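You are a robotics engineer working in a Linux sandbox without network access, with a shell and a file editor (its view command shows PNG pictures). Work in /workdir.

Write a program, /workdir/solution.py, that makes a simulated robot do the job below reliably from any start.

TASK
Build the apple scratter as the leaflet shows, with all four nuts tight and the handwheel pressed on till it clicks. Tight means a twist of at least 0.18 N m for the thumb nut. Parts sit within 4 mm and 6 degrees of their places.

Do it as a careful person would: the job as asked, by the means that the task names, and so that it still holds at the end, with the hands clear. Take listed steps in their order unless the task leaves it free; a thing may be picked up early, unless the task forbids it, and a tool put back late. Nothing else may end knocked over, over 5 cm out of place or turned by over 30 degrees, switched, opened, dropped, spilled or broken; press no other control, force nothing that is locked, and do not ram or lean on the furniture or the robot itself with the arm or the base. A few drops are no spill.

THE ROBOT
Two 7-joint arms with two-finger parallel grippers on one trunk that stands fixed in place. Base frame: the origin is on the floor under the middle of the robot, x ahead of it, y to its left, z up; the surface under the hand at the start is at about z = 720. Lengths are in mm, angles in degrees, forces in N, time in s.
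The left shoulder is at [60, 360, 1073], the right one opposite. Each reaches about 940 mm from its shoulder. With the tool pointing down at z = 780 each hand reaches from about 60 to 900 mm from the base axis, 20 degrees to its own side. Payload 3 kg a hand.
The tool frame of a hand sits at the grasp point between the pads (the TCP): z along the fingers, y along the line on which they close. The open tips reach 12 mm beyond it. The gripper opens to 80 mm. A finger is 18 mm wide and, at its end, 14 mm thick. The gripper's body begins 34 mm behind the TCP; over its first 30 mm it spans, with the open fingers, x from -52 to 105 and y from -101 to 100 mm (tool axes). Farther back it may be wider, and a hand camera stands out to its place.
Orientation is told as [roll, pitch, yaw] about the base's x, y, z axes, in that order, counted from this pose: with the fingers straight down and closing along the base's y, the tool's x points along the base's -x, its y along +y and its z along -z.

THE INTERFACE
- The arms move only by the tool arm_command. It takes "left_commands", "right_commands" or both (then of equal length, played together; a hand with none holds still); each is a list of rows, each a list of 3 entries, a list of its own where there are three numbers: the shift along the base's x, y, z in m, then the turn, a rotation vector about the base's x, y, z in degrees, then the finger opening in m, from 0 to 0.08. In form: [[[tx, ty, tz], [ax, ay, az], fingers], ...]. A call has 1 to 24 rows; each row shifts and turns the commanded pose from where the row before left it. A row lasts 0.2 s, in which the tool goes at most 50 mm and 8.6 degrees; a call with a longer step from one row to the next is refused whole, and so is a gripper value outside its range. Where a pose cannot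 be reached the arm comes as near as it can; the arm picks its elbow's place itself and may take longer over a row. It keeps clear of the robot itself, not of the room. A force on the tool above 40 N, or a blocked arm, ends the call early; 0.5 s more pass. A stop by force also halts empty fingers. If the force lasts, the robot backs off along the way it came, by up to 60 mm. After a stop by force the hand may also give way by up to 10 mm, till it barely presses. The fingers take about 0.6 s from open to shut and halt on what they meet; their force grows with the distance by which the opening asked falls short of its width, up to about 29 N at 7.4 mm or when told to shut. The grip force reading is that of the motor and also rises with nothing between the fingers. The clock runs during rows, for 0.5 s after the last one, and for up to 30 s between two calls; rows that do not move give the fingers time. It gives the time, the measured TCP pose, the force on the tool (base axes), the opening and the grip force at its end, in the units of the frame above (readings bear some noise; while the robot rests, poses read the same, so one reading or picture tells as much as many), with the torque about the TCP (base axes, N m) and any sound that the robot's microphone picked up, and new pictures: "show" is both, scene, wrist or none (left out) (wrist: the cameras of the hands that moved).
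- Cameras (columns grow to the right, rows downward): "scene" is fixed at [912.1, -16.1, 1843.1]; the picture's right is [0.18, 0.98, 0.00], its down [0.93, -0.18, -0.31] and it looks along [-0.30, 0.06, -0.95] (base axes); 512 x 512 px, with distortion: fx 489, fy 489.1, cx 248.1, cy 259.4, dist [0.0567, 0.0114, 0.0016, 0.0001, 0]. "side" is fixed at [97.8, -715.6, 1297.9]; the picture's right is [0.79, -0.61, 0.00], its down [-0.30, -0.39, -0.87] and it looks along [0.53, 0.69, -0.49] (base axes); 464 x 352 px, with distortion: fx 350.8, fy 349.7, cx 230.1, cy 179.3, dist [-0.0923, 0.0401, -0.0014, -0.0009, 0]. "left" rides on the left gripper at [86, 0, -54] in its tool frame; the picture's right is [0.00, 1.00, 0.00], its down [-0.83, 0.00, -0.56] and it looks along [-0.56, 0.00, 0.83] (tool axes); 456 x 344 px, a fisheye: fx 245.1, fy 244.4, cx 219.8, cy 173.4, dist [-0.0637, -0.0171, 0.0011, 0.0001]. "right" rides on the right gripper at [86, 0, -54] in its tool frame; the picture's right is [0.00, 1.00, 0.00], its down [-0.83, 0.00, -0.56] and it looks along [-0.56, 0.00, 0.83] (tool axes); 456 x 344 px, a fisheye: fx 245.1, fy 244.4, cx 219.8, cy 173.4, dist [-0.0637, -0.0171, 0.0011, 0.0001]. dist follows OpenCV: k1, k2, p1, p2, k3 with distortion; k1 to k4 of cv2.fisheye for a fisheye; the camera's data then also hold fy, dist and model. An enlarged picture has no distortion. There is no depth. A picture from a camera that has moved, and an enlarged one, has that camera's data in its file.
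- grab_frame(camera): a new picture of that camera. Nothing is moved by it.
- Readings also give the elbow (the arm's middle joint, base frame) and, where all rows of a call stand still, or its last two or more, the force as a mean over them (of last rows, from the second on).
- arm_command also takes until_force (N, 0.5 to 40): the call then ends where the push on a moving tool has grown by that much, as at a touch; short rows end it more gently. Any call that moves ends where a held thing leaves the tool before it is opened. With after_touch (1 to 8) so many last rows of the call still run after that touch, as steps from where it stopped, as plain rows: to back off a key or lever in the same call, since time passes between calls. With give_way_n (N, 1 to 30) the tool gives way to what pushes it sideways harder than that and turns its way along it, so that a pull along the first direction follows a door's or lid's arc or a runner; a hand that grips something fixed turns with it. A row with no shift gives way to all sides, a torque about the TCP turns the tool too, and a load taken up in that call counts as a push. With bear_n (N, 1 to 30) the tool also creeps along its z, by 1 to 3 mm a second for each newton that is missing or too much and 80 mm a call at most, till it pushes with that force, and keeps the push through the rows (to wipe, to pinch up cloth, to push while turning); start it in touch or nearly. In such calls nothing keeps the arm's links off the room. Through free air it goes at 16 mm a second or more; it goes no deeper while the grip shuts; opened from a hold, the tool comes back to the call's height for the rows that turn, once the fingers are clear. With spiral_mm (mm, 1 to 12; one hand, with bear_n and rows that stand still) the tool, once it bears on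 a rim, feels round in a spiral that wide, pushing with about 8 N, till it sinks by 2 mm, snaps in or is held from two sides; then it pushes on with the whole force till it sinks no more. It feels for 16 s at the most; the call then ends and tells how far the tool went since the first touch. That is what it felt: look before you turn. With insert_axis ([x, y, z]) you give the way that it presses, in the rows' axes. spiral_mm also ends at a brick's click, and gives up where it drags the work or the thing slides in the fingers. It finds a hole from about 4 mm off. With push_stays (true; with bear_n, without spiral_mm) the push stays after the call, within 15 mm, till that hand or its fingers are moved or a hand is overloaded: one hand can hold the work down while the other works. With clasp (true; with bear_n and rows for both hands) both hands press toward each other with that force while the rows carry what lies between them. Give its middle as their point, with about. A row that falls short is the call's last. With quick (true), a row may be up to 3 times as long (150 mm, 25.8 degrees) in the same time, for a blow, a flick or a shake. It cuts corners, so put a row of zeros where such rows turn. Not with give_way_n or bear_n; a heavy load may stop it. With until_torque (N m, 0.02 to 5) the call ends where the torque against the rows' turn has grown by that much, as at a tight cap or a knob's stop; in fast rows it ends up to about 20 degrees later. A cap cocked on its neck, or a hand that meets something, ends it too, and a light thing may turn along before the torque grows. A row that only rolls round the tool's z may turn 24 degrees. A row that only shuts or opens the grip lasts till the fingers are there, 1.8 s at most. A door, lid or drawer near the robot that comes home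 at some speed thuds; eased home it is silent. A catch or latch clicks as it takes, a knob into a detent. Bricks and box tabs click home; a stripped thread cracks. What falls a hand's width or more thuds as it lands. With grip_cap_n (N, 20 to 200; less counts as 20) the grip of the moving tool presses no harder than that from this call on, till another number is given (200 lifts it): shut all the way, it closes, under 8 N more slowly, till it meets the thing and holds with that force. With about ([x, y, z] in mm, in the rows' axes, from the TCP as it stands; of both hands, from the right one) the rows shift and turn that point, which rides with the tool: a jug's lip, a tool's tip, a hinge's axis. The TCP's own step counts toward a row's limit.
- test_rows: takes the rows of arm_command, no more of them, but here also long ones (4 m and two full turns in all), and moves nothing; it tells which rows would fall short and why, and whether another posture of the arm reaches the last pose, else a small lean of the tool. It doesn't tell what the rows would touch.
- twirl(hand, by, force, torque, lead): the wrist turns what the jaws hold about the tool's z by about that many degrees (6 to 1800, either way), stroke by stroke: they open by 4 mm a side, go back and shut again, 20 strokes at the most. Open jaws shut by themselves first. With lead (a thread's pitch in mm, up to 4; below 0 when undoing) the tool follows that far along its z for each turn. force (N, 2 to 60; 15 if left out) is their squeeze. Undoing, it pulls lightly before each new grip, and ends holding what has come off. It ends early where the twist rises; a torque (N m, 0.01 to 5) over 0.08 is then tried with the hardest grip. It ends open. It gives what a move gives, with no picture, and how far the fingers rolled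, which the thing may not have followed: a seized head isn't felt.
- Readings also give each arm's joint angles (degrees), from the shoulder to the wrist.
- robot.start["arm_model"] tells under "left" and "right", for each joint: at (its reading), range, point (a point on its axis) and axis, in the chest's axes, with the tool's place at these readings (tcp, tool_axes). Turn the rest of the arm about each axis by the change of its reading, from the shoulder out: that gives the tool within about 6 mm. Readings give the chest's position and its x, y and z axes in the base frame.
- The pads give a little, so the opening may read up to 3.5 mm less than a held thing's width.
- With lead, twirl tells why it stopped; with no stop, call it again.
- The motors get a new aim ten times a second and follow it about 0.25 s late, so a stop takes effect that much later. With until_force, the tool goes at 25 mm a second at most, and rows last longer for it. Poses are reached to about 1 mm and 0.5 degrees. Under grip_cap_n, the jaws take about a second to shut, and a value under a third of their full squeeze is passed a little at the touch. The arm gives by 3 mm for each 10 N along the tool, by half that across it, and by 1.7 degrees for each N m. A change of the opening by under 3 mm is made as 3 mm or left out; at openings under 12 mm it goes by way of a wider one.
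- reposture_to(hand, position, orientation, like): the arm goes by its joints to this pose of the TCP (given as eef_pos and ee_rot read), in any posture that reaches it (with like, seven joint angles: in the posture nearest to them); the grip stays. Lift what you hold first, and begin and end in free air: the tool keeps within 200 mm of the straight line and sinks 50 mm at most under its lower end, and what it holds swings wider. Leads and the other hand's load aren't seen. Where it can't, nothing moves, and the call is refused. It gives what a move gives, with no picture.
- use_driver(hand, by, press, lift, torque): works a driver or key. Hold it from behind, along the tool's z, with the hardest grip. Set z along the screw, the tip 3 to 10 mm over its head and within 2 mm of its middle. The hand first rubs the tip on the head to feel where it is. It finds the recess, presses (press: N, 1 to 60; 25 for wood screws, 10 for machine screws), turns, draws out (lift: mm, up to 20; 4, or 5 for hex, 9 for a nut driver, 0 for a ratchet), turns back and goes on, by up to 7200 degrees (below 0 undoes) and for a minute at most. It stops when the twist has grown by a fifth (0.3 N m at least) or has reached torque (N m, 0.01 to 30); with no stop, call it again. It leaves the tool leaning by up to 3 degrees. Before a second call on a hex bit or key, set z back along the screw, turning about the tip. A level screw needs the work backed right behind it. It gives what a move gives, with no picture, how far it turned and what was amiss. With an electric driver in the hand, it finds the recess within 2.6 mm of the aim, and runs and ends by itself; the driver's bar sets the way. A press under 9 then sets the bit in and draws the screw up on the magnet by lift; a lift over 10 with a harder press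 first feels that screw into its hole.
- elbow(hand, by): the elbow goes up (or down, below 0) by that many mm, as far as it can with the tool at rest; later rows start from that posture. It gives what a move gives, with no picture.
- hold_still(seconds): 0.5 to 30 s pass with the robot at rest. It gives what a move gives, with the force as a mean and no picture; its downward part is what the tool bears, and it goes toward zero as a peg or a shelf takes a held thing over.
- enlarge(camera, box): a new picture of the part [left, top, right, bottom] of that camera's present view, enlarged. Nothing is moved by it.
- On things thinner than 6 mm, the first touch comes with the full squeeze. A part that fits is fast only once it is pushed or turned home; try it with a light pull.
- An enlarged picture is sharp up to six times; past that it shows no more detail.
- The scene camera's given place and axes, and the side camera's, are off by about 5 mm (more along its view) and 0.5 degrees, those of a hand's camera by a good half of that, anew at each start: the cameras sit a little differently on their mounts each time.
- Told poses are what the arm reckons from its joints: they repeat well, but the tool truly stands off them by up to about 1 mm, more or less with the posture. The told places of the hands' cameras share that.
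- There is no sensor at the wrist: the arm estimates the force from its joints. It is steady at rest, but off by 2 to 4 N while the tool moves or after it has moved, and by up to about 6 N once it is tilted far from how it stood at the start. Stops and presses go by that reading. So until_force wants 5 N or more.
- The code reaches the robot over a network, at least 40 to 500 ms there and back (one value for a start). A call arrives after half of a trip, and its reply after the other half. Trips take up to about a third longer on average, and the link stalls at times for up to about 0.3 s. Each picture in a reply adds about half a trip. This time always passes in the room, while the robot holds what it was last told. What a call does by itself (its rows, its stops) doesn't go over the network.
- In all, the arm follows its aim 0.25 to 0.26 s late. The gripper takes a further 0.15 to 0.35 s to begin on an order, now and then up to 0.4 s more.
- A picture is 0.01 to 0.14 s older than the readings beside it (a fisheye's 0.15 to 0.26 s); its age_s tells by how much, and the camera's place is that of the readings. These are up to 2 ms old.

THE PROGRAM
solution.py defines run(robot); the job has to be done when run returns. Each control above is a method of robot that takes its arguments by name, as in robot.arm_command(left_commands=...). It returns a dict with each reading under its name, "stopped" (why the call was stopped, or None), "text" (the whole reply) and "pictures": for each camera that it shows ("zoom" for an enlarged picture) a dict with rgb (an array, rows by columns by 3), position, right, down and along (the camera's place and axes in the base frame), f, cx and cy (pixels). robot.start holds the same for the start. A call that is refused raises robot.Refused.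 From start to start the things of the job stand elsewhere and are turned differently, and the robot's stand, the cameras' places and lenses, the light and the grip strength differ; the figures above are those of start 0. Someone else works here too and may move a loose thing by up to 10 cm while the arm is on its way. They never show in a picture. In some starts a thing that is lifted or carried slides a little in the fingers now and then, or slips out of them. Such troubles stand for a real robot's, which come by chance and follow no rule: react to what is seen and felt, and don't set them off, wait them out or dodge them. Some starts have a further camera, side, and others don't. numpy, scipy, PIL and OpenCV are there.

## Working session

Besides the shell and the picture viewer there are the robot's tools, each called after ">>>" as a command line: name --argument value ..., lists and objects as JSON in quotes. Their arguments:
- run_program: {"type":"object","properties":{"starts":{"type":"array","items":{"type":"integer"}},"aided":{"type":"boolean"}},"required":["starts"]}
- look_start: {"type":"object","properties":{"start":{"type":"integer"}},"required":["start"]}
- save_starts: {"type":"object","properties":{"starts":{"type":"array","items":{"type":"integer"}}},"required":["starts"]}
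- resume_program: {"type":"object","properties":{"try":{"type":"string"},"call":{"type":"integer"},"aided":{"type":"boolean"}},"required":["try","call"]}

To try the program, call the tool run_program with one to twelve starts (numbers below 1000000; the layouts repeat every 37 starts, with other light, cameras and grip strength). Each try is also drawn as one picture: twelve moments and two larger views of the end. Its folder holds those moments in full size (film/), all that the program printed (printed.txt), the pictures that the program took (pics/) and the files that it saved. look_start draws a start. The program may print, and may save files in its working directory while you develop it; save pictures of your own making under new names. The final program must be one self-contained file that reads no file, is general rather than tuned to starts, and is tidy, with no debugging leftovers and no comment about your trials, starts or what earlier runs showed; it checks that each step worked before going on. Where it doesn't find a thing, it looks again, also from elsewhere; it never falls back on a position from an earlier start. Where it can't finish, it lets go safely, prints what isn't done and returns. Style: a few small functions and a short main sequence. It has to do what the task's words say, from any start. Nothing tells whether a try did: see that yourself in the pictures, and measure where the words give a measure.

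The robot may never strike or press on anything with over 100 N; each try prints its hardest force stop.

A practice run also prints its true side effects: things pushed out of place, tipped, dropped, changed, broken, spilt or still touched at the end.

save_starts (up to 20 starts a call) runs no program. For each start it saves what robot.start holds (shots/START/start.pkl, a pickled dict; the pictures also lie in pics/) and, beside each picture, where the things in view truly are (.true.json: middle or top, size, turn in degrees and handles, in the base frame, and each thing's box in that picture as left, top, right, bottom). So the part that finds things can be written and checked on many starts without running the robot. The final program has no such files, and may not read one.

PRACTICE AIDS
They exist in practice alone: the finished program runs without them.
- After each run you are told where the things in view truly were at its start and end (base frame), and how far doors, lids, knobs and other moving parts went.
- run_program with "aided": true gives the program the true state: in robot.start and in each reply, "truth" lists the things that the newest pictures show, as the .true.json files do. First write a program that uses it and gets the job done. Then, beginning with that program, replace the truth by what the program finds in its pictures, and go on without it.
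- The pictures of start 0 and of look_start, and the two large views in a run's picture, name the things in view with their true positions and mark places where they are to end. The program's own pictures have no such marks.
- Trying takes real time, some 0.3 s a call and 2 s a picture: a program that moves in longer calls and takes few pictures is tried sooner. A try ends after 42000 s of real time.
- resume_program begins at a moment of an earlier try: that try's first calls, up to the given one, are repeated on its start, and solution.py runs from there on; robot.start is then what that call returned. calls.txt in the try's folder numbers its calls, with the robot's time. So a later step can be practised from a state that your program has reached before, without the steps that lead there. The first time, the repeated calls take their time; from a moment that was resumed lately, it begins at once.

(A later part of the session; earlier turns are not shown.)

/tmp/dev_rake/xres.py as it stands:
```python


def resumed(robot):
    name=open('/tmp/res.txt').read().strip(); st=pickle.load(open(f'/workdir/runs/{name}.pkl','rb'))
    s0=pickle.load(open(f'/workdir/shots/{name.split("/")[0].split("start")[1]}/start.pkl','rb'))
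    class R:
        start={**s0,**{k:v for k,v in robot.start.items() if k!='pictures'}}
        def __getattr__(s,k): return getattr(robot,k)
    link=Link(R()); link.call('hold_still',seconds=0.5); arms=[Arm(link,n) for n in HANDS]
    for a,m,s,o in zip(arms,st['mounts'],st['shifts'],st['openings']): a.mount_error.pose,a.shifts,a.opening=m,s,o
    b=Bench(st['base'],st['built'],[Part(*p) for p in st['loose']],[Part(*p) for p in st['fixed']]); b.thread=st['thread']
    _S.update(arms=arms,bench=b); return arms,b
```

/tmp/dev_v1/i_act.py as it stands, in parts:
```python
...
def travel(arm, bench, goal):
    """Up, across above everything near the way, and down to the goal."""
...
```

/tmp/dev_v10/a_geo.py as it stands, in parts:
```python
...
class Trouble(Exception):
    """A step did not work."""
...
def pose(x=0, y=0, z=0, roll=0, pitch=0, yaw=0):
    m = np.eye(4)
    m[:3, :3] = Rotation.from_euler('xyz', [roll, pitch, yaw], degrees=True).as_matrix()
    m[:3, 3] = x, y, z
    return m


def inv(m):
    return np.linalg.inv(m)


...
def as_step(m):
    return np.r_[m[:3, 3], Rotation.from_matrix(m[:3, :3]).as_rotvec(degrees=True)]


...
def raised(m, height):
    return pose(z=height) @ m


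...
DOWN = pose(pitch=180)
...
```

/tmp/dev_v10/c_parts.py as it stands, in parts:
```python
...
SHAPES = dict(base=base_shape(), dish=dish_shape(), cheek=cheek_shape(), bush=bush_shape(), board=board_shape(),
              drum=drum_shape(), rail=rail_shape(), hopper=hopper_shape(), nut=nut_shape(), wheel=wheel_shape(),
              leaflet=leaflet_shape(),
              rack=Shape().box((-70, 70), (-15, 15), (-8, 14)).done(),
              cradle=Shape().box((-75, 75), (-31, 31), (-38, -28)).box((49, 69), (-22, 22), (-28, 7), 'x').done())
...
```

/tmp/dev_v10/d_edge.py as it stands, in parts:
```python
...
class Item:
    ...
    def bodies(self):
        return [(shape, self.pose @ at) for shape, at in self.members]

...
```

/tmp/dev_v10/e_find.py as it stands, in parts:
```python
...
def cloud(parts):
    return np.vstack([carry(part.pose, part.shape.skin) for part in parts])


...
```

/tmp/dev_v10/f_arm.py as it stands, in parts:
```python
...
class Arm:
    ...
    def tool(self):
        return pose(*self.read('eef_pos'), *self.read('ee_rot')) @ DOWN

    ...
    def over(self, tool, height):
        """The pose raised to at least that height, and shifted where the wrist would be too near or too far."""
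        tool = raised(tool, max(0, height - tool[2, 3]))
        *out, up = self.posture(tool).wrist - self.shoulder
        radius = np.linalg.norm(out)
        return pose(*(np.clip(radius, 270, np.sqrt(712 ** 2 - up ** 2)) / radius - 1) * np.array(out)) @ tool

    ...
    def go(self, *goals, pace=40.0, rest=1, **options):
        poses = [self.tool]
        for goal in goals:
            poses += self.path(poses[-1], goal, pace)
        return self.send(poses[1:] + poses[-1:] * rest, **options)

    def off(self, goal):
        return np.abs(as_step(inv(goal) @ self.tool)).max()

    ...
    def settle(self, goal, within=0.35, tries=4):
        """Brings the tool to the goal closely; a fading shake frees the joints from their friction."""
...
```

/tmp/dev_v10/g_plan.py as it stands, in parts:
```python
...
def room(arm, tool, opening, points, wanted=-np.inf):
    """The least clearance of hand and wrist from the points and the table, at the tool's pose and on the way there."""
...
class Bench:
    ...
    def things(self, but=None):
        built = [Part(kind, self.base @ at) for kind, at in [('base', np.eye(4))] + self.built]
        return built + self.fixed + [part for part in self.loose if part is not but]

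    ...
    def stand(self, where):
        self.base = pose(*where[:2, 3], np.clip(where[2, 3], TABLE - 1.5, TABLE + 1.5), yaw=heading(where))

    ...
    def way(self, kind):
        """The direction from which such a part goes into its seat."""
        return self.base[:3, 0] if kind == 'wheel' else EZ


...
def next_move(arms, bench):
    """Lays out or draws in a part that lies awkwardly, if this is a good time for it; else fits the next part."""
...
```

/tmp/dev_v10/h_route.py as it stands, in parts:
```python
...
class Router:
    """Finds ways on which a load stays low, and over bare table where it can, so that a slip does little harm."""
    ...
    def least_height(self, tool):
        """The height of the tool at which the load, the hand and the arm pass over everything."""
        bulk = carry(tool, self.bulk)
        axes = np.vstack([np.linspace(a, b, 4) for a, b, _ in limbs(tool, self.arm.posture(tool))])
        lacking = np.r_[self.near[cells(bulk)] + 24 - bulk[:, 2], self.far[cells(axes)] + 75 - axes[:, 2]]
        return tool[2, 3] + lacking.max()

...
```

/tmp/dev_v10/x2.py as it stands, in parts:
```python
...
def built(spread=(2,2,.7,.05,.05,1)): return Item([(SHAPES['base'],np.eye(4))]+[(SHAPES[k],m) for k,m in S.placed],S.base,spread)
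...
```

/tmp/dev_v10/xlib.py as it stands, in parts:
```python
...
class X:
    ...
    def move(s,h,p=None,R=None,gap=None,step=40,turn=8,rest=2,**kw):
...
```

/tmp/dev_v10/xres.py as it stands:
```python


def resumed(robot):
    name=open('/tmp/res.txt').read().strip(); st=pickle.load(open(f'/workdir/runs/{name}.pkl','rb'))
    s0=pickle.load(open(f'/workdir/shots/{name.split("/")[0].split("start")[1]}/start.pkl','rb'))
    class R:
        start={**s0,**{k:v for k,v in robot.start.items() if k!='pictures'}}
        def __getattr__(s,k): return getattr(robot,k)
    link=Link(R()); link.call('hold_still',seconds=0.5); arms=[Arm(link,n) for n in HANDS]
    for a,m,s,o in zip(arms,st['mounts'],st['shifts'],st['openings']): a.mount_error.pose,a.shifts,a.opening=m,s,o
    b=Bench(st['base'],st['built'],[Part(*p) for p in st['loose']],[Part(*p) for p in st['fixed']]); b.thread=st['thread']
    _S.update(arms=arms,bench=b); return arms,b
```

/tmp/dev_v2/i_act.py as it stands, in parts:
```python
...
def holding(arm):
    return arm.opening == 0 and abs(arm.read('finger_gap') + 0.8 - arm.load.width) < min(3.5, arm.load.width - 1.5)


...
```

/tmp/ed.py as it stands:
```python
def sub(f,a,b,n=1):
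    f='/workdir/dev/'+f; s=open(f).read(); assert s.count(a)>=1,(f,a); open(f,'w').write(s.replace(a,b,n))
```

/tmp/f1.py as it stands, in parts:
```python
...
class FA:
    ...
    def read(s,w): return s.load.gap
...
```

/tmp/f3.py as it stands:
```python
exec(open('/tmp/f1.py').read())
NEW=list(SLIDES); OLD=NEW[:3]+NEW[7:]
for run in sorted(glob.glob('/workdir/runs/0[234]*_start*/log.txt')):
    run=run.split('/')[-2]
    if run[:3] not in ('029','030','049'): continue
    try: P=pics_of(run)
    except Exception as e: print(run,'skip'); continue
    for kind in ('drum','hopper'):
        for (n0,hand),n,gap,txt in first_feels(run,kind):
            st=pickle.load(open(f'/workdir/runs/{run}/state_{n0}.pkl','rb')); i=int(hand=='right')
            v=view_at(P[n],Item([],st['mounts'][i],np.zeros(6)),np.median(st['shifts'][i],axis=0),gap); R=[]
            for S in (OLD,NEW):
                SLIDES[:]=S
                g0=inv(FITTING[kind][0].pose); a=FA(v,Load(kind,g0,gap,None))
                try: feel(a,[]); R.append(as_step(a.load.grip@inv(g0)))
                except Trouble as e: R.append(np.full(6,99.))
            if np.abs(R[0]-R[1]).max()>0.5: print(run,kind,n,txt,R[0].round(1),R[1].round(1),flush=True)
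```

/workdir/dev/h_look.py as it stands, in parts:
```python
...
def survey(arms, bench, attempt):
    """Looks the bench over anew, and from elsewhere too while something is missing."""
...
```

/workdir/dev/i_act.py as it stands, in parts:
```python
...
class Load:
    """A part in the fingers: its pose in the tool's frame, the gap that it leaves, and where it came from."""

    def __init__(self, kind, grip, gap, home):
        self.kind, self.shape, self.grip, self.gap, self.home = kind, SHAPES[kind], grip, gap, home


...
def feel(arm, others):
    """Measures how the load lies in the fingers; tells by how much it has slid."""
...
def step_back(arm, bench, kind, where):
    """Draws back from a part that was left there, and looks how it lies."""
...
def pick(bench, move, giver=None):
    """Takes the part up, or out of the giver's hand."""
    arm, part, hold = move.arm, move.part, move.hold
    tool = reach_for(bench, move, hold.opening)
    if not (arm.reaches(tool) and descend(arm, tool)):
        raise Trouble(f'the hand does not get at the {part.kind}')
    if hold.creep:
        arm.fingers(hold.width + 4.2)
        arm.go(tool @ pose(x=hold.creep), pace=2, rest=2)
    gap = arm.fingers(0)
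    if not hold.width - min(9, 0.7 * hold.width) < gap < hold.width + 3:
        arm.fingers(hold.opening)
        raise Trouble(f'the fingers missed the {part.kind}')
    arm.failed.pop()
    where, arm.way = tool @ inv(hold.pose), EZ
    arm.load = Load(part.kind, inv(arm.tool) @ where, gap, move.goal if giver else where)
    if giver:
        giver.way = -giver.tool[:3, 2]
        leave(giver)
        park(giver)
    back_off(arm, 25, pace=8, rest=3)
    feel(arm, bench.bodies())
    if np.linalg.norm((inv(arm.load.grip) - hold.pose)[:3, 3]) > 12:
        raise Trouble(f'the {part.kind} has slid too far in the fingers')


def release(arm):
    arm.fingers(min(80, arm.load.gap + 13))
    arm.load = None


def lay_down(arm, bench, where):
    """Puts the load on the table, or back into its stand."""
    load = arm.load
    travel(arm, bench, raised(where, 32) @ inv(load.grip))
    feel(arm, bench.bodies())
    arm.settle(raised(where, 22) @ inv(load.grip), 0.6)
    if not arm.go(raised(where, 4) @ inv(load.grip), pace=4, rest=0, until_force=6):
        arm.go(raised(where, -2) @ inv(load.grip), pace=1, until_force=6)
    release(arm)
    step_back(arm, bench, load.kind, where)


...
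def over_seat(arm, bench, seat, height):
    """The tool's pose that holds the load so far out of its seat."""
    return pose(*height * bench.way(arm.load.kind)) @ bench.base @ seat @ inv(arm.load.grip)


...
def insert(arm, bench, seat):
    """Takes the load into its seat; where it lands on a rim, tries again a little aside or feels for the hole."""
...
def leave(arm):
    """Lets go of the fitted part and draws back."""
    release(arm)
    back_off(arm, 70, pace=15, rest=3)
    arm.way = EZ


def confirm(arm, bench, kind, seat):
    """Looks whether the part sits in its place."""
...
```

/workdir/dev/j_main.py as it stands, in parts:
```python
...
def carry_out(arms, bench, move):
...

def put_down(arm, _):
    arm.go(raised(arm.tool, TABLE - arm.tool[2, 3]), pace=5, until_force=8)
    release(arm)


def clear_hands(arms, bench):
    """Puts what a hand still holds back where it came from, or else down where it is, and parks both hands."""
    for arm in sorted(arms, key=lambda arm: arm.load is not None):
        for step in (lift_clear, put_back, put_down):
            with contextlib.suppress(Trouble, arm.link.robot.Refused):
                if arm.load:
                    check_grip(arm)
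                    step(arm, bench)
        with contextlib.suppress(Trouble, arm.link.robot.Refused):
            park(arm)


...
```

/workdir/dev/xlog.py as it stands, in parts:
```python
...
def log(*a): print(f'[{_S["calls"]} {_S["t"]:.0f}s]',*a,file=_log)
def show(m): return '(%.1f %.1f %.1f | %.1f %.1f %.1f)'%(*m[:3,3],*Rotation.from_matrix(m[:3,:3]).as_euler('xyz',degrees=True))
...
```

```bash
cd /workdir; cat $(ls -d runs/*_start137 | tail -1)/log.txt | cut -c1-220
```

```text
[1 1060s] FIT drum left score 2.4 from (840.6 175.4 757.7 | 0.0 -0.0 -89.9) tool (840.9 72.4 757.7 | 20.0 -0.0 -89.9) open 30 l0 o0 c0 t0 to (684.0 -37.4 832.1 | 10.0 0.0 -91.1)
[4 1066s]    #1 sight [ 1.08 -0.25 -0.02  0.   -0.   -0.29] m=0.70/0.28
[14 1083s]    #2 feel gap 9.4 [ 0.86  0.02  0.04 -0.   -0.82 -0.15] m=0.68/0.12
[18 1092s]    #3 feel gap 9.4 [ 0.45  0.04 -0.01  0.   -0.08 -0.11] m=0.71/0.13
[23 1101s]    #4 aim [ 0.18 -0.58 -0.17  0.01 -0.    0.31] m=0.74/0.05 [-0.01 -0.2  -0.12 -0.    0.16 -0.12] m=0.71/0.13
[28 1110s]    #5 aim [-0.07 -0.03  0.14  0.01 -0.01  0.03] m=0.75/0.05 [ 0.01  0.07 -0.15  0.   -0.21  0.03] m=0.74/0.13
[30 1113s]    #6 aim [-0.1   0.06 -0.24  0.01 -0.    0.01] m=0.76/0.05 [ 0.11  0.07  0.03  0.   -0.25  0.01] m=0.75/0.13
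[36 1124s]    #7 feel gap 9.4 [-0.02  0.14 -0.04  0.    0.15 -0.01] m=0.73/0.13
[36 1124s]       off seat [-0.18  5.37 31.85 -0.2  -0.12  0.06] F [-0.5, -2.6, -1.8]
[38 1126s]    #8 feel gap 9.4 [ 0.43  0.07  0.55  0.    0.9  -0.05] m=0.74/0.11
[38 1126s]       off seat [-0.3   0.67  1.65 -0.09  0.98  0.07] F [-1.2, -3.5, 3.8]
[41 1131s]    #9 confirm [ 0.   -0.1  -0.19  0.01 -0.01  0.03] m=0.75/0.12 [ 0.08 -0.02 -0.46  0.07 -0.    0.25] m=0.67/0.25
[41 1131s] END cpu 4
```

```bash
cd /workdir; cat > /tmp/xr1.py <<'E'


def _run(robot):
    arms,bench=resumed(robot); first=True
    m=next_move(arms,bench); arm=m.arm; bench.loose.remove(m.part)
    arm.opening=0; arm.load=Load('drum',inv(m.hold.pose),9.6,m.tool@inv(m.hold.pose)); log('held',m.part.kind,show(arm.tool@DOWN))
    for stalls in range(5):
        try:
            if not first: survey(arms,bench,stalls)
            elif arm.tool[2,3]>800: raise Trouble('harness')
            else:
                feel(arm,bench.bodies()); insert(arm,bench,m.seat); leave(arm); confirm(arm,bench,'drum',m.seat); bench.built.append(('drum',m.seat))
            while len(bench.built)<8: carry_out(arms,bench,next_move(arms,bench))
            break
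        except (Trouble,robot.Refused) as t:
            print('Trouble:',t); bench.mishap = max(arms, key=lambda arm: arm.off(arm.parking)).tool[:2, 3]
        first=False; clear_hands(arms,bench)
    print(len(bench.built))
E
./build.sh dev/xlog.py dev/xres.py /tmp/xr1.py
```

```text
(no output)
```

>>> resume_program --try "049_start137" --call 529

```text
start 137: the program ran to its end; ended at 1282 s after 91 calls; force stops 1, the hardest at 40 N; side effects: none; picture: runs/055_start137/film.png
truly, at the start (base frame, mm): scratter base middle [683.0, -38.0, 801.0], turned -91.0 degrees; pulp dish middle [401.0, 179.0, 735.0], turned 74.0 degrees; oak cheek middle [593.0, 86.0, 770.0], turned -97.0 degrees; top rail middle [704.0, -164.0, 731.0], turned 88.0 degrees; bronze bush middle [797.0, -229.0, 733.0], turned -161.0 degrees; oak cheek middle [648.0, 164.0, 770.0], turned 92.0 degrees; top rail middle [528.0, -183.0, 731.0], turned 178.0 degrees; bronze bush middle [465.0, -457.0, 733.0], turned -134.0 degrees; breast board middle [650.0, 250.0, 768.0], turned 0.0 degrees; breast board middle [650.0, 210.0, 768.0], turned 0.0 degrees; studded drum middle [841.0, 159.0, 758.0], turned 180.0 degrees; green hopper middle [692.0, -376.0, 751.0], turned 14.0 degrees; thumb nut middle [834.0, -25.0, 731.0], turned 92.0 degrees; thumb nut middle [829.0, -163.0, 731.0], turned -3.0 degrees; thumb nut middle [914.0, 249.0, 731.0], turned 76.0 degrees; thumb nut middle [520.0, 25.0, 731.0], turned -68.0 degrees
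truly, at the end (base frame, mm): scratter base middle [682.0, -39.0, 801.0], turned -91.0 degrees; pulp dish middle [683.0, -39.0, 750.0], turned -91.0 degrees; oak cheek middle [681.0, -99.0, 790.0], turned -91.0 degrees; top rail middle [421.0, -100.0, 731.0], turned 180.0 degrees; bronze bush middle [681.0, -99.0, 827.0], turned 89.0 degrees; oak cheek middle [684.0, 21.0, 790.0], turned 88.0 degrees; top rail middle [528.0, -183.0, 731.0], turned 178.0 degrees; bronze bush middle [684.0, 21.0, 827.0], turned -91.0 degrees; breast board middle [644.0, -38.0, 820.0], turned -91.0 degrees; breast board middle [720.0, -39.0, 820.0], turned -91.0 degrees; studded drum middle [682.0, -55.0, 833.0], turned 179.0 degrees; green hopper middle [692.0, -376.0, 751.0], turned 14.0 degrees; thumb nut middle [400.0, -300.0, 731.0], turned -105.0 degrees; thumb nut middle [638.0, -198.0, 731.0], turned -94.0 degrees; thumb nut middle [484.0, 321.0, 731.0], turned -104.0 degrees; thumb nut middle [520.0, 25.0, 731.0], turned -68.0 degrees
Trouble: the left hand falls short
8
```

>>> resume_program --try "049_start137" --call 543

```text
start 137: the program ran to its end; ended at 1311 s after 92 calls; force stops 0; side effects: none; picture: runs/056_start137/film.png
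truly, at the start (base frame, mm): scratter base middle [683.0, -38.0, 801.0], turned -91.0 degrees; pulp dish middle [401.0, 179.0, 735.0], turned 74.0 degrees; oak cheek middle [593.0, 86.0, 770.0], turned -97.0 degrees; top rail middle [704.0, -164.0, 731.0], turned 88.0 degrees; bronze bush middle [797.0, -229.0, 733.0], turned -161.0 degrees; oak cheek middle [648.0, 164.0, 770.0], turned 92.0 degrees; top rail middle [528.0, -183.0, 731.0], turned 178.0 degrees; bronze bush middle [465.0, -457.0, 733.0], turned -134.0 degrees; breast board middle [650.0, 250.0, 768.0], turned 0.0 degrees; breast board middle [650.0, 210.0, 768.0], turned 0.0 degrees; studded drum middle [841.0, 159.0, 758.0], turned 180.0 degrees; green hopper middle [692.0, -376.0, 751.0], turned 14.0 degrees; thumb nut middle [834.0, -25.0, 731.0], turned 92.0 degrees; thumb nut middle [829.0, -163.0, 731.0], turned -3.0 degrees; thumb nut middle [914.0, 249.0, 731.0], turned 76.0 degrees; thumb nut middle [520.0, 25.0, 731.0], turned -68.0 degrees
truly, at the end (base frame, mm): scratter base middle [670.0, -50.0, 801.0], turned -96.0 degrees; pulp dish middle [671.0, -49.0, 750.0], turned -96.0 degrees; oak cheek middle [665.0, -109.0, 790.0], turned -95.0 degrees; top rail middle [421.0, -100.0, 731.0], turned 180.0 degrees; bronze bush middle [666.0, -110.0, 827.0], turned 85.0 degrees; oak cheek middle [677.0, 10.0, 790.0], turned 84.0 degrees; top rail middle [528.0, -183.0, 731.0], turned 178.0 degrees; bronze bush middle [677.0, 10.0, 827.0], turned -96.0 degrees; breast board middle [633.0, -46.0, 820.0], turned -96.0 degrees; breast board middle [708.0, -54.0, 820.0], turned -96.0 degrees; studded drum middle [670.0, -67.0, 833.0], turned 175.0 degrees; green hopper middle [692.0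, -376.0, 751.0], turned 14.0 degrees; thumb nut middle [400.0, -300.0, 731.0], turned -105.0 degrees; thumb nut middle [638.0, -198.0, 731.0], turned -94.0 degrees; thumb nut middle [484.0, 321.0, 731.0], turned -104.0 degrees; thumb nut middle [520.0, 25.0, 731.0], turned -68.0 degrees
Trouble: harness
8
```

```bash
cd /workdir; for d in $(ls -d runs/*_start137 | tail -2); do echo $d; cat $d/log.txt | cut -c1-200; done
```

```text
runs/055_start137
[1 1083s] held drum (841.1 77.0 780.3 | 20.1 -0.5 -89.1)
[2 1083s]    #1 feel gap 9.6 [-2.79 -0.08 -1.72  0.03 -7.64 -0.6 ] m=0.65/0.16
[6 1094s]    #2 feel gap 9.6 [  1.79   0.41   0.56  -0.03 -11.69   0.21] m=0.76/0.21
[12 1101s]    #3 feel gap 9.6 [ 0.14  0.17 -0.16 -0.03 -0.44  0.16] m=0.76/0.21
[16 1112s]       arm_command in ['travel', 'must_go'] STOP stopped in row 11 (left hand): the force on the tool passed its limit at 40 N (the readings are from after the stop); the commanded pose is n
[16 1112s] TROUBLE in travel the left hand was stopped: stopped in row 11 (left hand): the force on the tool passed its limit at 40 N (the readings are from after the stop); the commanded pose is now 
[17 1113s]       arm_command in ['clear_hands', 'put_down'] STOP stopped in row 4 (left hand): the force on the tool changed by as much as was asked; the commanded pose now lies on the row's line, as 
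[44 1162s]    #4 relocate [-0.53  0.56  0.42 -0.    0.    0.5 ] m=0.67/1.53
[44 1162s]    #5 relocate [-0.53  0.56  0.42 -0.    0.    0.5 ] m=0.67/1.53
[44 1162s] GUESSES drum 0.71(827,180,20,0) 0.65(824,180,20,0) 0.60(830,177,0,0) 0.58(833,177,0,0) 0.40(683,-38,75,0) 0.48(830,201,0,0) 0.48(860,183,0,0)
[57 1196s] BEST drum (839.8 179.1 757.6 | 0.0 -0.0 -89.6) m=0.61/1.53
[57 1196s] FOUND [] built 7 base (683.0 -38.4 719.6 | 0.0 0.0 -91.0) hopper(693,-375,14) rail(528,-183,178) nut(521,24,0) rail(420,-99,0) nut(638,-198,45) nut(484,321,180) nut(399,-300,45) wheel(499,-
[57 1196s] FIT drum left score 4.5 from (839.8 179.1 757.6 | 0.0 -0.0 -89.6) tool (840.4 76.1 757.6 | 20.0 -0.0 -89.6) open 30 l0 o0 c0 t0 to (683.0 -38.4 832.6 | 10.0 0.0 -91.0)
[62 1234s]    #6 sight [ 0.93 -1.18 -0.02  0.    0.   -0.49] m=0.70/0.28
[70 1246s]    #7 feel gap 9.4 [ 0.64 -0.34 -0.33 -0.   -1.27 -0.13] m=0.68/0.13
[74 1255s]    #8 feel gap 9.4 [ 0.4  -0.2  -0.13  0.   -0.06 -0.12] m=0.75/0.13
[76 1258s]    #9 aim [ 0.3  -0.37 -0.64  0.02 -0.    0.19] m=0.75/0.05 [ 0.17  0.18  0.21  0.   -0.2   0.09] m=0.70/0.13
[80 1265s]    #10 aim [ 0.18 -0.21  0.17  0.01 -0.01  0.07] m=0.72/0.05 [-0.11  0.24 -0.14  0.    0.09  0.11] m=0.70/0.13
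[81 1265s]    #11 aim [ 0.02  0.    0.03  0.01 -0.01  0.  ] m=0.71/0.05 [ 0.02  0.13 -0.04  0.   -0.02  0.02] m=0.74/0.13
[86 1274s]    #12 feel gap 9.4 [ 0.16 -0.42 -0.03  0.   -0.03 -0.19] m=0.72/0.13
[86 1274s]       off seat [-0.09  5.04 31.2   0.2  -0.17  0.17] F [2.1, -0.3, -1.2]
[88 1277s]    #13 feel gap 9.4 [0.16 0.35 0.12 0.   0.09 0.09] m=0.74/0.12
[88 1277s]       off seat [ 0.26  0.41  0.7   0.1   0.18 -0.16] F [1.3, -2.7, 3.2]
[91 1282s]    #14 confirm [-0.15  0.   -0.26  0.03 -0.01  0.  ] m=0.77/0.12 [ 0.01 -0.18 -0.44  0.12 -0.   -0.06] m=0.70/0.26
[91 1282s] END cpu 59
runs/056_start137
[1 1111s] held drum (682.1 -134.6 871.2 | 10.3 -0.5 -90.1)
[3 1115s]    #1 feel gap 9.6 [  4.75  -0.3    0.68   0.03 -13.14  -0.23] m=0.57/0.20
[7 1124s]    #2 feel gap 9.4 [-4.72  0.75 -1.96 -0.03 -8.68  0.16] m=0.70/0.21
[11 1128s] TROUBLE in lay_down the left hand falls short
[12 1129s]       arm_command in ['clear_hands', 'put_down'] STOP stopped in row 2 (left hand): the force on the tool changed by as much as was asked; the commanded pose now lies on the row's line, as 
[38 1177s]    #3 relocate [-0.02 -0.63  0.28  0.    0.   -0.38] m=0.68/1.55
[38 1177s]    #4 relocate [0.21 0.09 0.28 0.   0.   0.16] m=0.68/1.55
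[38 1177s] GUESSES drum 0.69(833,180,20,0) 0.63(830,180,20,0) 0.40(671,-49,74,0) 0.57(836,180,0,0) 0.56(836,177,0,0) 0.51(860,183,0,0) 0.49(860,186,0,0)
[51 1211s] BEST drum (840.9 178.6 755.7 | -0.0 -0.0 -89.7) m=0.60/1.51
[51 1211s] FOUND [] built 7 base (671.1 -49.1 719.4 | 0.0 0.0 -95.4) hopper(693,-375,14) rail(528,-183,178) nut(521,24,0) rail(420,-99,0) nut(638,-198,45) nut(484,321,180) nut(399,-300,45) wheel(499,-
[51 1211s] FIT drum left score 5.8 from (840.9 178.6 755.7 | -0.0 -0.0 -89.7) tool (841.4 75.6 755.7 | 20.0 -0.0 -89.7) open 30 l0 o0 c0 t0 to (671.1 -49.1 832.4 | 10.0 0.0 -95.4)
[56 1248s]    #5 sight [ 1.74 -0.94  0.03 -0.    0.   -0.77] m=0.63/0.27
[64 1261s]    #6 feel gap 9.4 [ 2.32  0.03 -3.4   0.   -2.42 -0.16] m=0.74/0.15
[68 1270s]    #7 feel gap 9.4 [ 0.13 -0.02  0.24  0.   -0.28 -0.19] m=0.73/0.15
[72 1277s]    #8 aim [ 0.49 -0.46 -0.39  0.01 -0.    0.19] m=0.72/0.05 [-0.18 -0.03 -0.08  0.    0.1  -0.06] m=0.73/0.16
[76 1284s]    #9 aim [-0.16  0.03 -0.15  0.01 -0.   -0.02] m=0.73/0.04 [-0.03 -0.08  0.24 -0.   -0.26 -0.03] m=0.72/0.16
[81 1293s]    #10 aim [-0.01  0.22  0.1   0.01 -0.   -0.  ] m=0.72/0.04 [-0.09  0.03  0.09  0.   -0.21  0.01] m=0.75/0.16
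[87 1304s]    #11 feel gap 9.4 [-0.39  0.06  0.31  0.    0.03 -0.02] m=0.72/0.15
[87 1304s]       off seat [ 0.48  5.72 31.27 -0.01  0.09 -0.01] F [0.9, -1.1, -1.0]
[89 1307s]    #12 feel gap 9.4 [-0.12  0.1   0.23  0.    0.11 -0.06] m=0.76/0.14
[89 1307s]       off seat [ 0.95  1.25  1.2   0.09  0.38 -0.09] F [1.3, -3.1, 5.9]
[92 1311s]    #13 confirm [-0.1  -0.28 -0.03  0.01 -0.    0.08] m=0.64/0.12 [ 0.57 -0.88 -0.31  0.2  -0.02  0.25] m=0.73/0.24
[92 1311s] END cpu 53
```

```bash
cd /workdir; ls runs/055_start137/film runs/055_start137/pics | head -40 | tr '\n' ' '; sed -n 525,550p runs/055_start137/calls.txt | tr '\n' ';'; head -20 runs/055_start137/calls.txt | tr '\n' ';'; sed -n 5,7p runs/055_start137/log.txt | cut -c200-420
```

```text
runs/055_start137/film: 00_1059s.png 01_1059s.png 02_1115s.png 03_1115s.png 04_1115s.png 05_1180s.png 06_1180s.png 07_1242s.png 08_1242s.png 09_1242s.png 10_1282s.png 11_1282s.png  runs/055_start137/pics: 585_zoom.json 585_zoom.png 589_zoom.json 589_zoom.png 595_zoom.json 595_zoom.png 607_left.json 607_left.png 610_left.json 610_left.png 612_left.json 612_left.png 615_left.json 615_left.png 619_right.json 619_right.png 622_right.json 622_right.png 624_right.json 624_right.png 627_right.json 627_right.png 632_left.json 632_left.png 634_zoom.json 525 1075.0 s arm_command;526 1076.5 s arm_command;527 1078.3 s arm_command;528 1079.9 s arm_command;529 1082.0 s arm_command;530 1083.1 s hold_still;531 1084.5 s enlarge;532 1090.0 s arm_command;533 1091.7 s arm_command;534 1093.5 s arm_command;535 1093.6 s enlarge;536 1095.1 s arm_command;537 1097.4 s arm_command;538 1098.2 s arm_command;539 1099.1 s arm_command;540 1101.3 s arm_command;541 1101.4 s enlarge;542 1106.2 s arm_command;543 1107.7 s reposture_to;544 1109.3 s arm_command;545 1112.0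 s arm_command;546 1113.3 s arm_command;547 1114.8 s arm_command;548 1117.0 s arm_command;549 1121.2 s arm_command;550 1122.4 s reposture_to;1 2.0 s arm_command;2 3.1 s reposture_to;3 3.9 s arm_command;4 6.2 s arm_command;5 6.3 s grab_frame;6 7.4 s reposture_to;7 9.8 s arm_command;8 9.9 s grab_frame;9 12.7 s arm_command;10 12.8 s grab_frame;11 14.0 s reposture_to;12 16.6 s arm_command;13 16.6 s grab_frame;14 19.3 s arm_command;15 20.9 s reposture_to;16 22.2 s arm_command;17 22.3 s grab_frame;18 24.7 s arm_command;19 24.8 s grab_frame;20 27.6 s arm_command;now the measured one heard None F [0.3, -1.6, -1.2] T [-0.26, 0.42, 0.12] at [844.1, 75.3, 805.0]
 the measured one
 far along as the tool got heard None F [0.3, -0.9, -1.8] T [-0.19, 0.27, 0.06] at [843.4, 76.3, 799.5]
```

View /workdir/runs/055_start137/film/02_1115s.png

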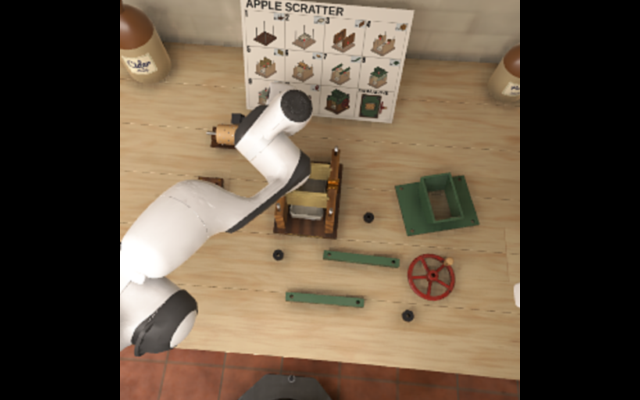

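```bash
cd /workdir; cat > /tmp/e2.py <<'E'
exec(open('/tmp/ed.py').read())
sub('i_act.py','''    """A part in the fingers: its pose in the tool's frame, the gap that it leaves, and where it came from."""

    def __init__(self, kind, grip, gap, home):
        self.kind, self.shape, self.grip, self.gap, self.home = kind, SHAPES[kind], grip, gap, home
''','''    """A part in the fingers: its pose in the tool's frame, the gap that it leaves, how and where it was taken."""

    def __init__(self, kind, grip, gap, hold, home):
        self.kind, self.shape, self.grip, self.gap, self.hold, self.home = kind, SHAPES[kind], grip, gap, hold, home
''')
sub('i_act.py',"Load(part.kind, inv(arm.tool) @ where, gap, move.goal if giver else where)","Load(part.kind, inv(arm.tool) @ where, gap, hold, move.goal if giver else where)")
sub('i_act.py','''def lay_down(arm, bench, where):
    """Puts the load on the table, or back into its stand."""
    load = arm.load
    travel(arm, bench, raised(where, 32) @ inv(load.grip))
    feel(arm, bench.bodies())
    arm.settle(raised(where, 22) @ inv(load.grip), 0.6)
    if not arm.go(raised(where, 4) @ inv(load.grip), pace=4, rest=0, until_force=6):
        arm.go(raised(where, -2) @ inv(load.grip), pace=1, until_force=6)
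    release(arm)
    step_back(arm, bench, load.kind, where)
''','''def holding(arm, bench, where):
    """The tool's pose that holds the load there. A load that has turned in the fingers may leave no room for that."""
    load, tool = arm.load, where @ inv(arm.load.grip)
    turned = np.abs(as_step(load.grip @ load.hold.pose)[3:]).max() > 8
    if turned and room(arm, tool, min(80, load.gap + 12), cloud(bench.things())) < 0:
        raise Trouble(f'the {load.kind} has turned too far in the fingers')
    return tool


def lay_down(arm, bench, where):
    """Puts the load on the table, or back into its stand."""
    kind = arm.load.kind
    travel(arm, bench, raised(holding(arm, bench, where), 32))
    feel(arm, bench.bodies())
    tool = holding(arm, bench, where)
    arm.settle(raised(tool, 22), 0.6)
    if not arm.go(raised(tool, 4), pace=4, rest=0, until_force=6):
        arm.go(raised(tool, -2), pace=1, until_force=6)
    release(arm)
    step_back(arm, bench, kind, where)
''')
sub('i_act.py',"    return pose(*height * bench.way(arm.load.kind)) @ bench.base @ seat @ inv(arm.load.grip)","    return pose(*height * bench.way(arm.load.kind)) @ holding(arm, bench, bench.base @ seat)")
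sub('j_main.py','''def put_down(arm, _):''','''def go_back(arm, bench):
    tool = arm.load.home @ arm.load.hold.pose
    travel(arm, bench, arm.over(tool, Router(arm, bench).least_height(tool)))


def put_down(arm, _):''')
sub('j_main.py','(lift_clear, put_back, put_down)','(lift_clear, put_back, go_back, put_down)')
sub('j_main.py','''"""Puts what a hand still holds back where it came from, or else down where it is, and parks both hands."""''','''"""Parks both hands. What one still holds is put back upright, else as it hangs, else down where it is."""''')
E
python3 /tmp/e2.py; grep -n "Load(" dev/*.py; sed -i "s/Load('drum',inv(m.hold.pose),9.6,/Load('drum',inv(m.hold.pose),9.6,m.hold,/" /tmp/xr1.py; sed -i 's/Load(kind,g0,gap,None)/Load(kind,g0,gap,None,None)/' /tmp/f1.py /tmp/f3.py; ./build.sh dev/xlog.py dev/xres.py /tmp/xr1.py
```

```text
dev/i_act.py:128:    arm.load = Load(part.kind, inv(arm.tool) @ where, gap, hold, move.goal if giver else where)
```

>>> resume_program --try "049_start137" --call 529

```text
start 137: the program ran to its end; ended at 2425 s after 572 calls; force stops 0; side effects: none; picture: runs/057_start137/film.png
truly, at the start (base frame, mm): scratter base middle [683.0, -38.0, 801.0], turned -91.0 degrees; pulp dish middle [401.0, 179.0, 735.0], turned 74.0 degrees; oak cheek middle [593.0, 86.0, 770.0], turned -97.0 degrees; top rail middle [704.0, -164.0, 731.0], turned 88.0 degrees; bronze bush middle [797.0, -229.0, 733.0], turned -161.0 degrees; oak cheek middle [648.0, 164.0, 770.0], turned 92.0 degrees; top rail middle [528.0, -183.0, 731.0], turned 178.0 degrees; bronze bush middle [465.0, -457.0, 733.0], turned -134.0 degrees; breast board middle [650.0, 250.0, 768.0], turned 0.0 degrees; breast board middle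 [650.0, 210.0, 768.0], turned 0.0 degrees; studded drum middle [841.0, 159.0, 758.0], turned 180.0 degrees; green hopper middle [692.0, -376.0, 751.0], turned 14.0 degrees; thumb nut middle [834.0, -25.0, 731.0], turned 92.0 degrees; thumb nut middle [829.0, -163.0, 731.0], turned -3.0 degrees; thumb nut middle [914.0, 249.0, 731.0], turned 76.0 degrees; thumb nut middle [520.0, 25.0, 731.0], turned -68.0 degrees
truly, at the end (base frame, mm): scratter base middle [684.0, -38.0, 801.0], turned -91.0 degrees; pulp dish middle [684.0, -38.0, 750.0], turned -91.0 degrees; oak cheek middle [683.0, -98.0, 790.0], turned -91.0 degrees; top rail middle [421.0, -100.0, 731.0], turned 180.0 degrees; bronze bush middle [683.0, -98.0, 827.0], turned 89.0 degrees; oak cheek middle [685.0, 23.0, 790.0], turned 89.0 degrees; top rail middle [528.0, -183.0, 731.0], turned 178.0 degrees; bronze bush middle [686.0, 23.0, 827.0], turned -91.0 degrees; breast board middle [645.0, -37.0, 820.0], turned -91.0 degrees; breast board middle [721.0, -38.0, 820.0], turned -91.0 degrees; studded drum middle [423.0, 177.0, 748.0], turned -135.0 degrees; green hopper middle [692.0, -376.0, 751.0], turned 14.0 degrees; thumb nut middle [400.0, -300.0, 731.0], turned -105.0 degrees; thumb nut middle [638.0, -198.0, 731.0], turned -94.0 degrees; thumb nut middle [484.0, 321.0, 731.0], turned -104.0 degrees; thumb nut middle [520.0, 25.0, 731.0], turned -68.0 degrees
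Trouble: the drum has turned too far in the fingers
Trouble: no way to take a drum to its place
Trouble: no way to take a drum to its place
Trouble: no way to take a drum to its place
Trouble: the drum is not where it was
7
```

```bash
cd /workdir; for d in $(ls -d runs/*_start137 | tail -1); do echo $d; cat $d/log.txt | cut -c1-330; done
```

```text
runs/057_start137
[1 1083s] held drum (841.1 77.0 780.3 | 20.1 -0.5 -89.1)
[2 1083s]    #1 feel gap 9.6 [-2.78 -0.09 -1.66  0.03 -7.57 -0.58] m=0.65/0.16
[6 1094s]    #2 feel gap 9.6 [  1.     0.41   0.84  -0.03 -13.51   0.18] m=0.70/0.21
[8 1097s]    #3 feel gap 9.6 [ 1.01 -0.04 -1.03  0.02 -0.8  -0.08] m=0.71/0.21
[8 1097s] TROUBLE in lay_down the drum has turned too far in the fingers
[12 1108s]       arm_command in ['clear_hands', 'put_down'] STOP stopped in row 15 (left hand): the force on the tool changed by as much as was asked; the commanded pose now lies on the row's line, as far along as the tool go heard None F [3.5, -2.4, 1.7] T [0.35, 0.39, 0.0] at [841.5, 72.5, 808.7]
[38 1155s]    #4 relocate [-0.55  0.02  0.22  0.    0.    0.06] m=0.69/1.52
[38 1155s]    #5 relocate [-0.55  0.02  0.22  0.    0.    0.06] m=0.69/1.52
[38 1155s] GUESSES drum 0.40(684,-37,74,0) 0.54(851,180,20,0) 0.36(743,-198,0,0) 0.52(848,183,20,0) 0.45(875,192,0,0) 0.45(875,195,0,0) 0.45(854,174,0,0)
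[51 1185s] BEST drum (692.9 -41.2 822.5 | -0.0 0.0 -92.0) m=0.04/0.90
[66 1213s] BEST drum (860.7 165.8 758.0 | 0.0 -0.0 -88.0) m=0.35/1.65
[81 1259s] BEST drum (747.2 -191.4 748.0 | 0.0 -0.0 -94.2) m=0.22/1.69
[106 1303s]    #6 relocate [-0.05 -0.13  0.03  0.    0.   -0.01] m=0.67/3.79
[106 1303s]    #7 relocate [-0.05 -0.13  0.03  0.    0.   -0.01] m=0.67/3.79
[106 1303s] GUESSES drum 0.46(866,201,0,0) 0.45(866,201,0,0) 0.42(881,180,0,0) 0.62(848,180,20,0) 0.41(878,156,0,0) 0.40(944,579,0,0) 0.59(848,180,20,0)
[121 1347s] BEST drum (856.9 174.7 748.0 | -0.0 0.0 83.9) m=0.29/1.41
[136 1398s] BEST drum (946.7 587.5 748.0 | 0.0 -0.0 114.4) m=0.14/1.68
[150 1426s] BEST drum (747.7 -506.4 758.0 | 0.0 -0.0 90.0) m=0.19/1.68
[150 1426s] FOUND ['drum'] built 7 base (683.9 -36.8 719.4 | 0.0 0.0 -91.0) hopper(693,-375,14) rail(528,-183,178) nut(521,24,0) rail(420,-99,0) nut(638,-198,45) nut(484,321,180) nut(399,-300,45) wheel(499,-358,-45) leaflet(937,-42,-2) rack(650,210,0) rack(650,250,0) cradle(841,175,-90)
[150 1426s] TROUBLE in next_move no way to take a drum to its place
[174 1480s]    #8 relocate [-0.17 -0.12  0.1   0.    0.    0.01] m=0.64/2.27
[174 1480s]    #9 relocate [-0.17 -0.12  0.1   0.    0.    0.01] m=0.64/2.27
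[174 1480s] GUESSES drum 0.32(734,-489,7,0) 0.47(878,156,0,0) 0.30(731,-489,7,0) 0.66(848,177,20,0) 0.45(875,159,0,0) 0.64(848,180,20,0) 0.43(884,180,0,0)
[188 1513s] BEST drum (741.7 -500.7 747.9 | -0.0 0.0 89.3) m=0.19/1.65
[203 1552s] BEST drum (857.5 168.4 758.0 | 0.0 0.0 84.1) m=0.31/1.59
[218 1606s] BEST drum (792.2 -121.5 868.9 | 0.0 0.0 177.7) m=0.10/1.73
[244 1655s]    #10 relocate [ 0.1  -0.09 -0.11  0.    0.   -0.08] m=0.65/3.13
[244 1655s]    #11 relocate [ 0.1  -0.09 -0.11  0.    0.   -0.08] m=0.65/3.13
[244 1655s] GUESSES drum 0.65(848,180,20,0) 0.62(848,180,20,0) 0.59(857,177,0,0) 0.58(857,177,0,0) 0.54(866,201,0,0) 0.49(881,180,0,0) 0.44(881,183,0,0)
[260 1698s] BEST drum (856.1 168.9 758.0 | 0.0 0.0 82.6) m=0.32/1.59
[275 1745s] BEST drum (784.4 -54.4 866.0 | -0.0 0.0 -147.4) m=0.11/1.70
[291 1778s] BEST drum (934.7 578.8 758.1 | 0.0 0.0 104.2) m=0.09/1.74
[291 1778s] FOUND ['drum'] built 7 base (683.7 -36.8 719.4 | 0.0 0.0 -91.1) hopper(693,-375,14) rail(528,-183,178) nut(521,24,0) rail(420,-99,0) nut(638,-198,45) nut(484,321,180) nut(399,-300,45) wheel(499,-358,-45) leaflet(937,-42,-2) rack(650,210,0) rack(650,250,0) cradle(841,175,-90)
[291 1778s] TROUBLE in next_move no way to take a drum to its place
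[315 1823s]    #12 relocate [ 0.14 -0.1  -0.34  0.   -0.   -0.11] m=0.68/0.87
[315 1823s]    #13 relocate [ 0.14 -0.1  -0.34  0.   -0.   -0.11] m=0.68/0.87
[315 1823s] GUESSES drum 0.40(962,552,0,0) 0.37(956,543,0,0) 0.40(893,195,0,0) 0.54(869,207,0,0) 0.53(878,183,0,0) 0.53(866,204,0,0) 0.24(785,45,120,0)
[331 1852s] BEST drum (968.0 545.1 748.0 | 0.0 0.0 -54.2) m=0.13/1.73
[345 1882s] BEST drum (859.0 176.0 758.0 | -0.0 -0.0 -91.8) m=0.29/1.65
[361 1924s] BEST drum (784.7 44.7 870.0 | 0.0 -0.0 -0.3) m=0.09/1.74
[385 1969s]    #14 relocate [-0.24  0.05  0.1   0.   -0.   -0.05] m=0.65/3.16
[385 1969s]    #15 relocate [-0.24  0.05  0.1   0.   -0.   -0.05] m=0.65/3.16
[385 1969s] GUESSES drum 0.53(866,207,0,0) 0.49(866,207,0,0) 0.42(872,159,0,0) 0.42(869,159,0,0) 0.60(848,180,20,0) 0.40(684,-37,74,0) 0.59(845,180,20,0)
[402 2006s] BEST drum (855.0 174.1 747.9 | 0.0 -0.0 -101.2) m=0.31/1.47
[417 2056s] BEST drum (679.8 -39.8 824.6 | 0.0 0.0 -86.1) m=0.03/0.97
[432 2084s] BEST drum (785.0 44.0 869.3 | 0.0 -0.0 -0.7) m=0.08/1.79
[432 2084s] FOUND ['drum'] built 7 base (683.6 -36.6 719.1 | 0.0 0.0 -91.2) hopper(693,-375,14) rail(528,-183,178) nut(521,24,0) rail(420,-99,0) nut(638,-198,45) nut(484,321,180) nut(399,-300,45) wheel(499,-358,-45) leaflet(937,-42,-2) rack(650,210,0) rack(650,250,0) cradle(841,175,-90)
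[432 2084s] TROUBLE in next_move no way to take a drum to its place
[456 2126s]    #16 relocate [-0.11  0.17  0.08  0.   -0.    0.03] m=0.64/2.29
[456 2126s]    #17 relocate [-0.11  0.17  0.08  0.   -0.    0.03] m=0.64/2.29
[456 2126s] GUESSES drum 0.43(866,156,0,0) 0.44(881,159,0,0) 0.61(845,180,20,0) 0.59(842,180,20,0) 0.41(890,192,0,0) 0.36(887,168,0,0) 0.12(749,6,120,0)
[470 2156s] BEST drum (862.8 173.1 748.0 | -0.0 -0.0 -85.5) m=0.33/1.48
[486 2206s] BEST drum (744.6 6.3 857.6 | -0.0 -0.0 -9.3) m=0.09/1.70
[501 2238s] BEST drum (691.8 -42.8 824.9 | -0.0 0.0 -91.6) m=0.03/0.92
[525 2286s]    #18 relocate [ 0.07  0.    0.33  0.   -0.    0.11] m=0.65/3.81
[525 2286s]    #19 relocate [ 0.07  0.    0.33  0.   -0.    0.11] m=0.65/3.81
[525 2286s] GUESSES drum 0.58(848,180,20,0) 0.55(845,183,20,0) 0.25(794,-390,7,0) 0.47(866,207,0,0) 0.43(881,180,0,0) 0.39(872,159,0,0) 0.39(869,159,0,0)
[540 2325s] BEST drum (855.2 168.5 770.3 | 0.4 26.9 82.0) m=0.59/1.43
[540 2325s] FOUND [] built 7 base (683.8 -36.6 719.6 | 0.0 0.0 -91.1) hopper(693,-375,14) rail(528,-183,178) nut(521,24,0) rail(420,-99,0) nut(638,-198,45) nut(484,321,180) nut(399,-300,45) wheel(499,-358,-45) drum(855,169,82) leaflet(937,-42,-2) rack(650,210,0) rack(650,250,0) cradle(841,175,-90)
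[540 2325s] STAGE drum left score 5.0 from (855.2 168.5 770.3 | 0.4 26.9 82.0) tool (851.0 146.7 788.6 | 9.0 -17.0 -96.3) open 72 l10 o0 c0 t0 to (411.3 188.7 747.0 | 0.0 0.0 135.0)
[543 2360s]    #20 sight [ 0.96 -1.89  0.21 -0.    0.   -1.06] m=0.65/0.28
[549 2369s]    #21 feel gap 55.6 [ 0.54  0.5  -0.96  0.03 -0.41 -0.45] m=0.87/0.10
[554 2383s]    #22 feel gap 55.6 [-0.02  0.63  0.1  -0.01  0.1  -0.09] m=0.88/0.10
[557 2389s]       arm_command in ['lay_down'] STOP stopped in row 9 (left hand): the force on the tool changed by as much as was asked; the commanded pose now lies on the row's line, as far along as the tool got heard None F [0.4, -1.6, -0.7] T [0.15, 0.1, 0.03] at [431.7, 168.1, 752.8]
[560 2393s]    #23 sight [-0.08  0.4  -0.07  0.    0.    0.03] m=0.46/0.53
[560 2393s] FIT drum left score 4.0 from (411.2 189.1 746.9 | -0.0 -0.0 135.0) tool (338.4 261.9 746.9 | 20.0 -0.0 135.0) open 30 l0 o0 c0 t0 to (683.8 -36.6 832.6 | 10.0 0.0 -91.1)
[566 2405s]       drift 31 -> 31 z 872 [-15. -15.  31. 166.  37.  44. 119.] [ 14. -13.   0. 167.  27.  40. 126.]
[568 2407s]    #24 sight [-0.35 -1.57 -0.   -0.   -0.   -0.52] m=0.42/0.31
[568 2407s] TROUBLE in pick the drum is not where it was
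[572 2425s] END cpu 461
```

```bash
cd /workdir/runs/057_start137; python3 -c "
import cv2,numpy as np
a=[cv2.resize(cv2.imread(f'd{n:03d}.jpg'),(340,300)) for n in (20,23,24)]
cv2.imwrite('/tmp/v.png',np.vstack([cv2.imread('best_66.jpg'),cv2.imread('best_540.jpg'),np.hstack(a)]))"
```

```text
(no output)
```

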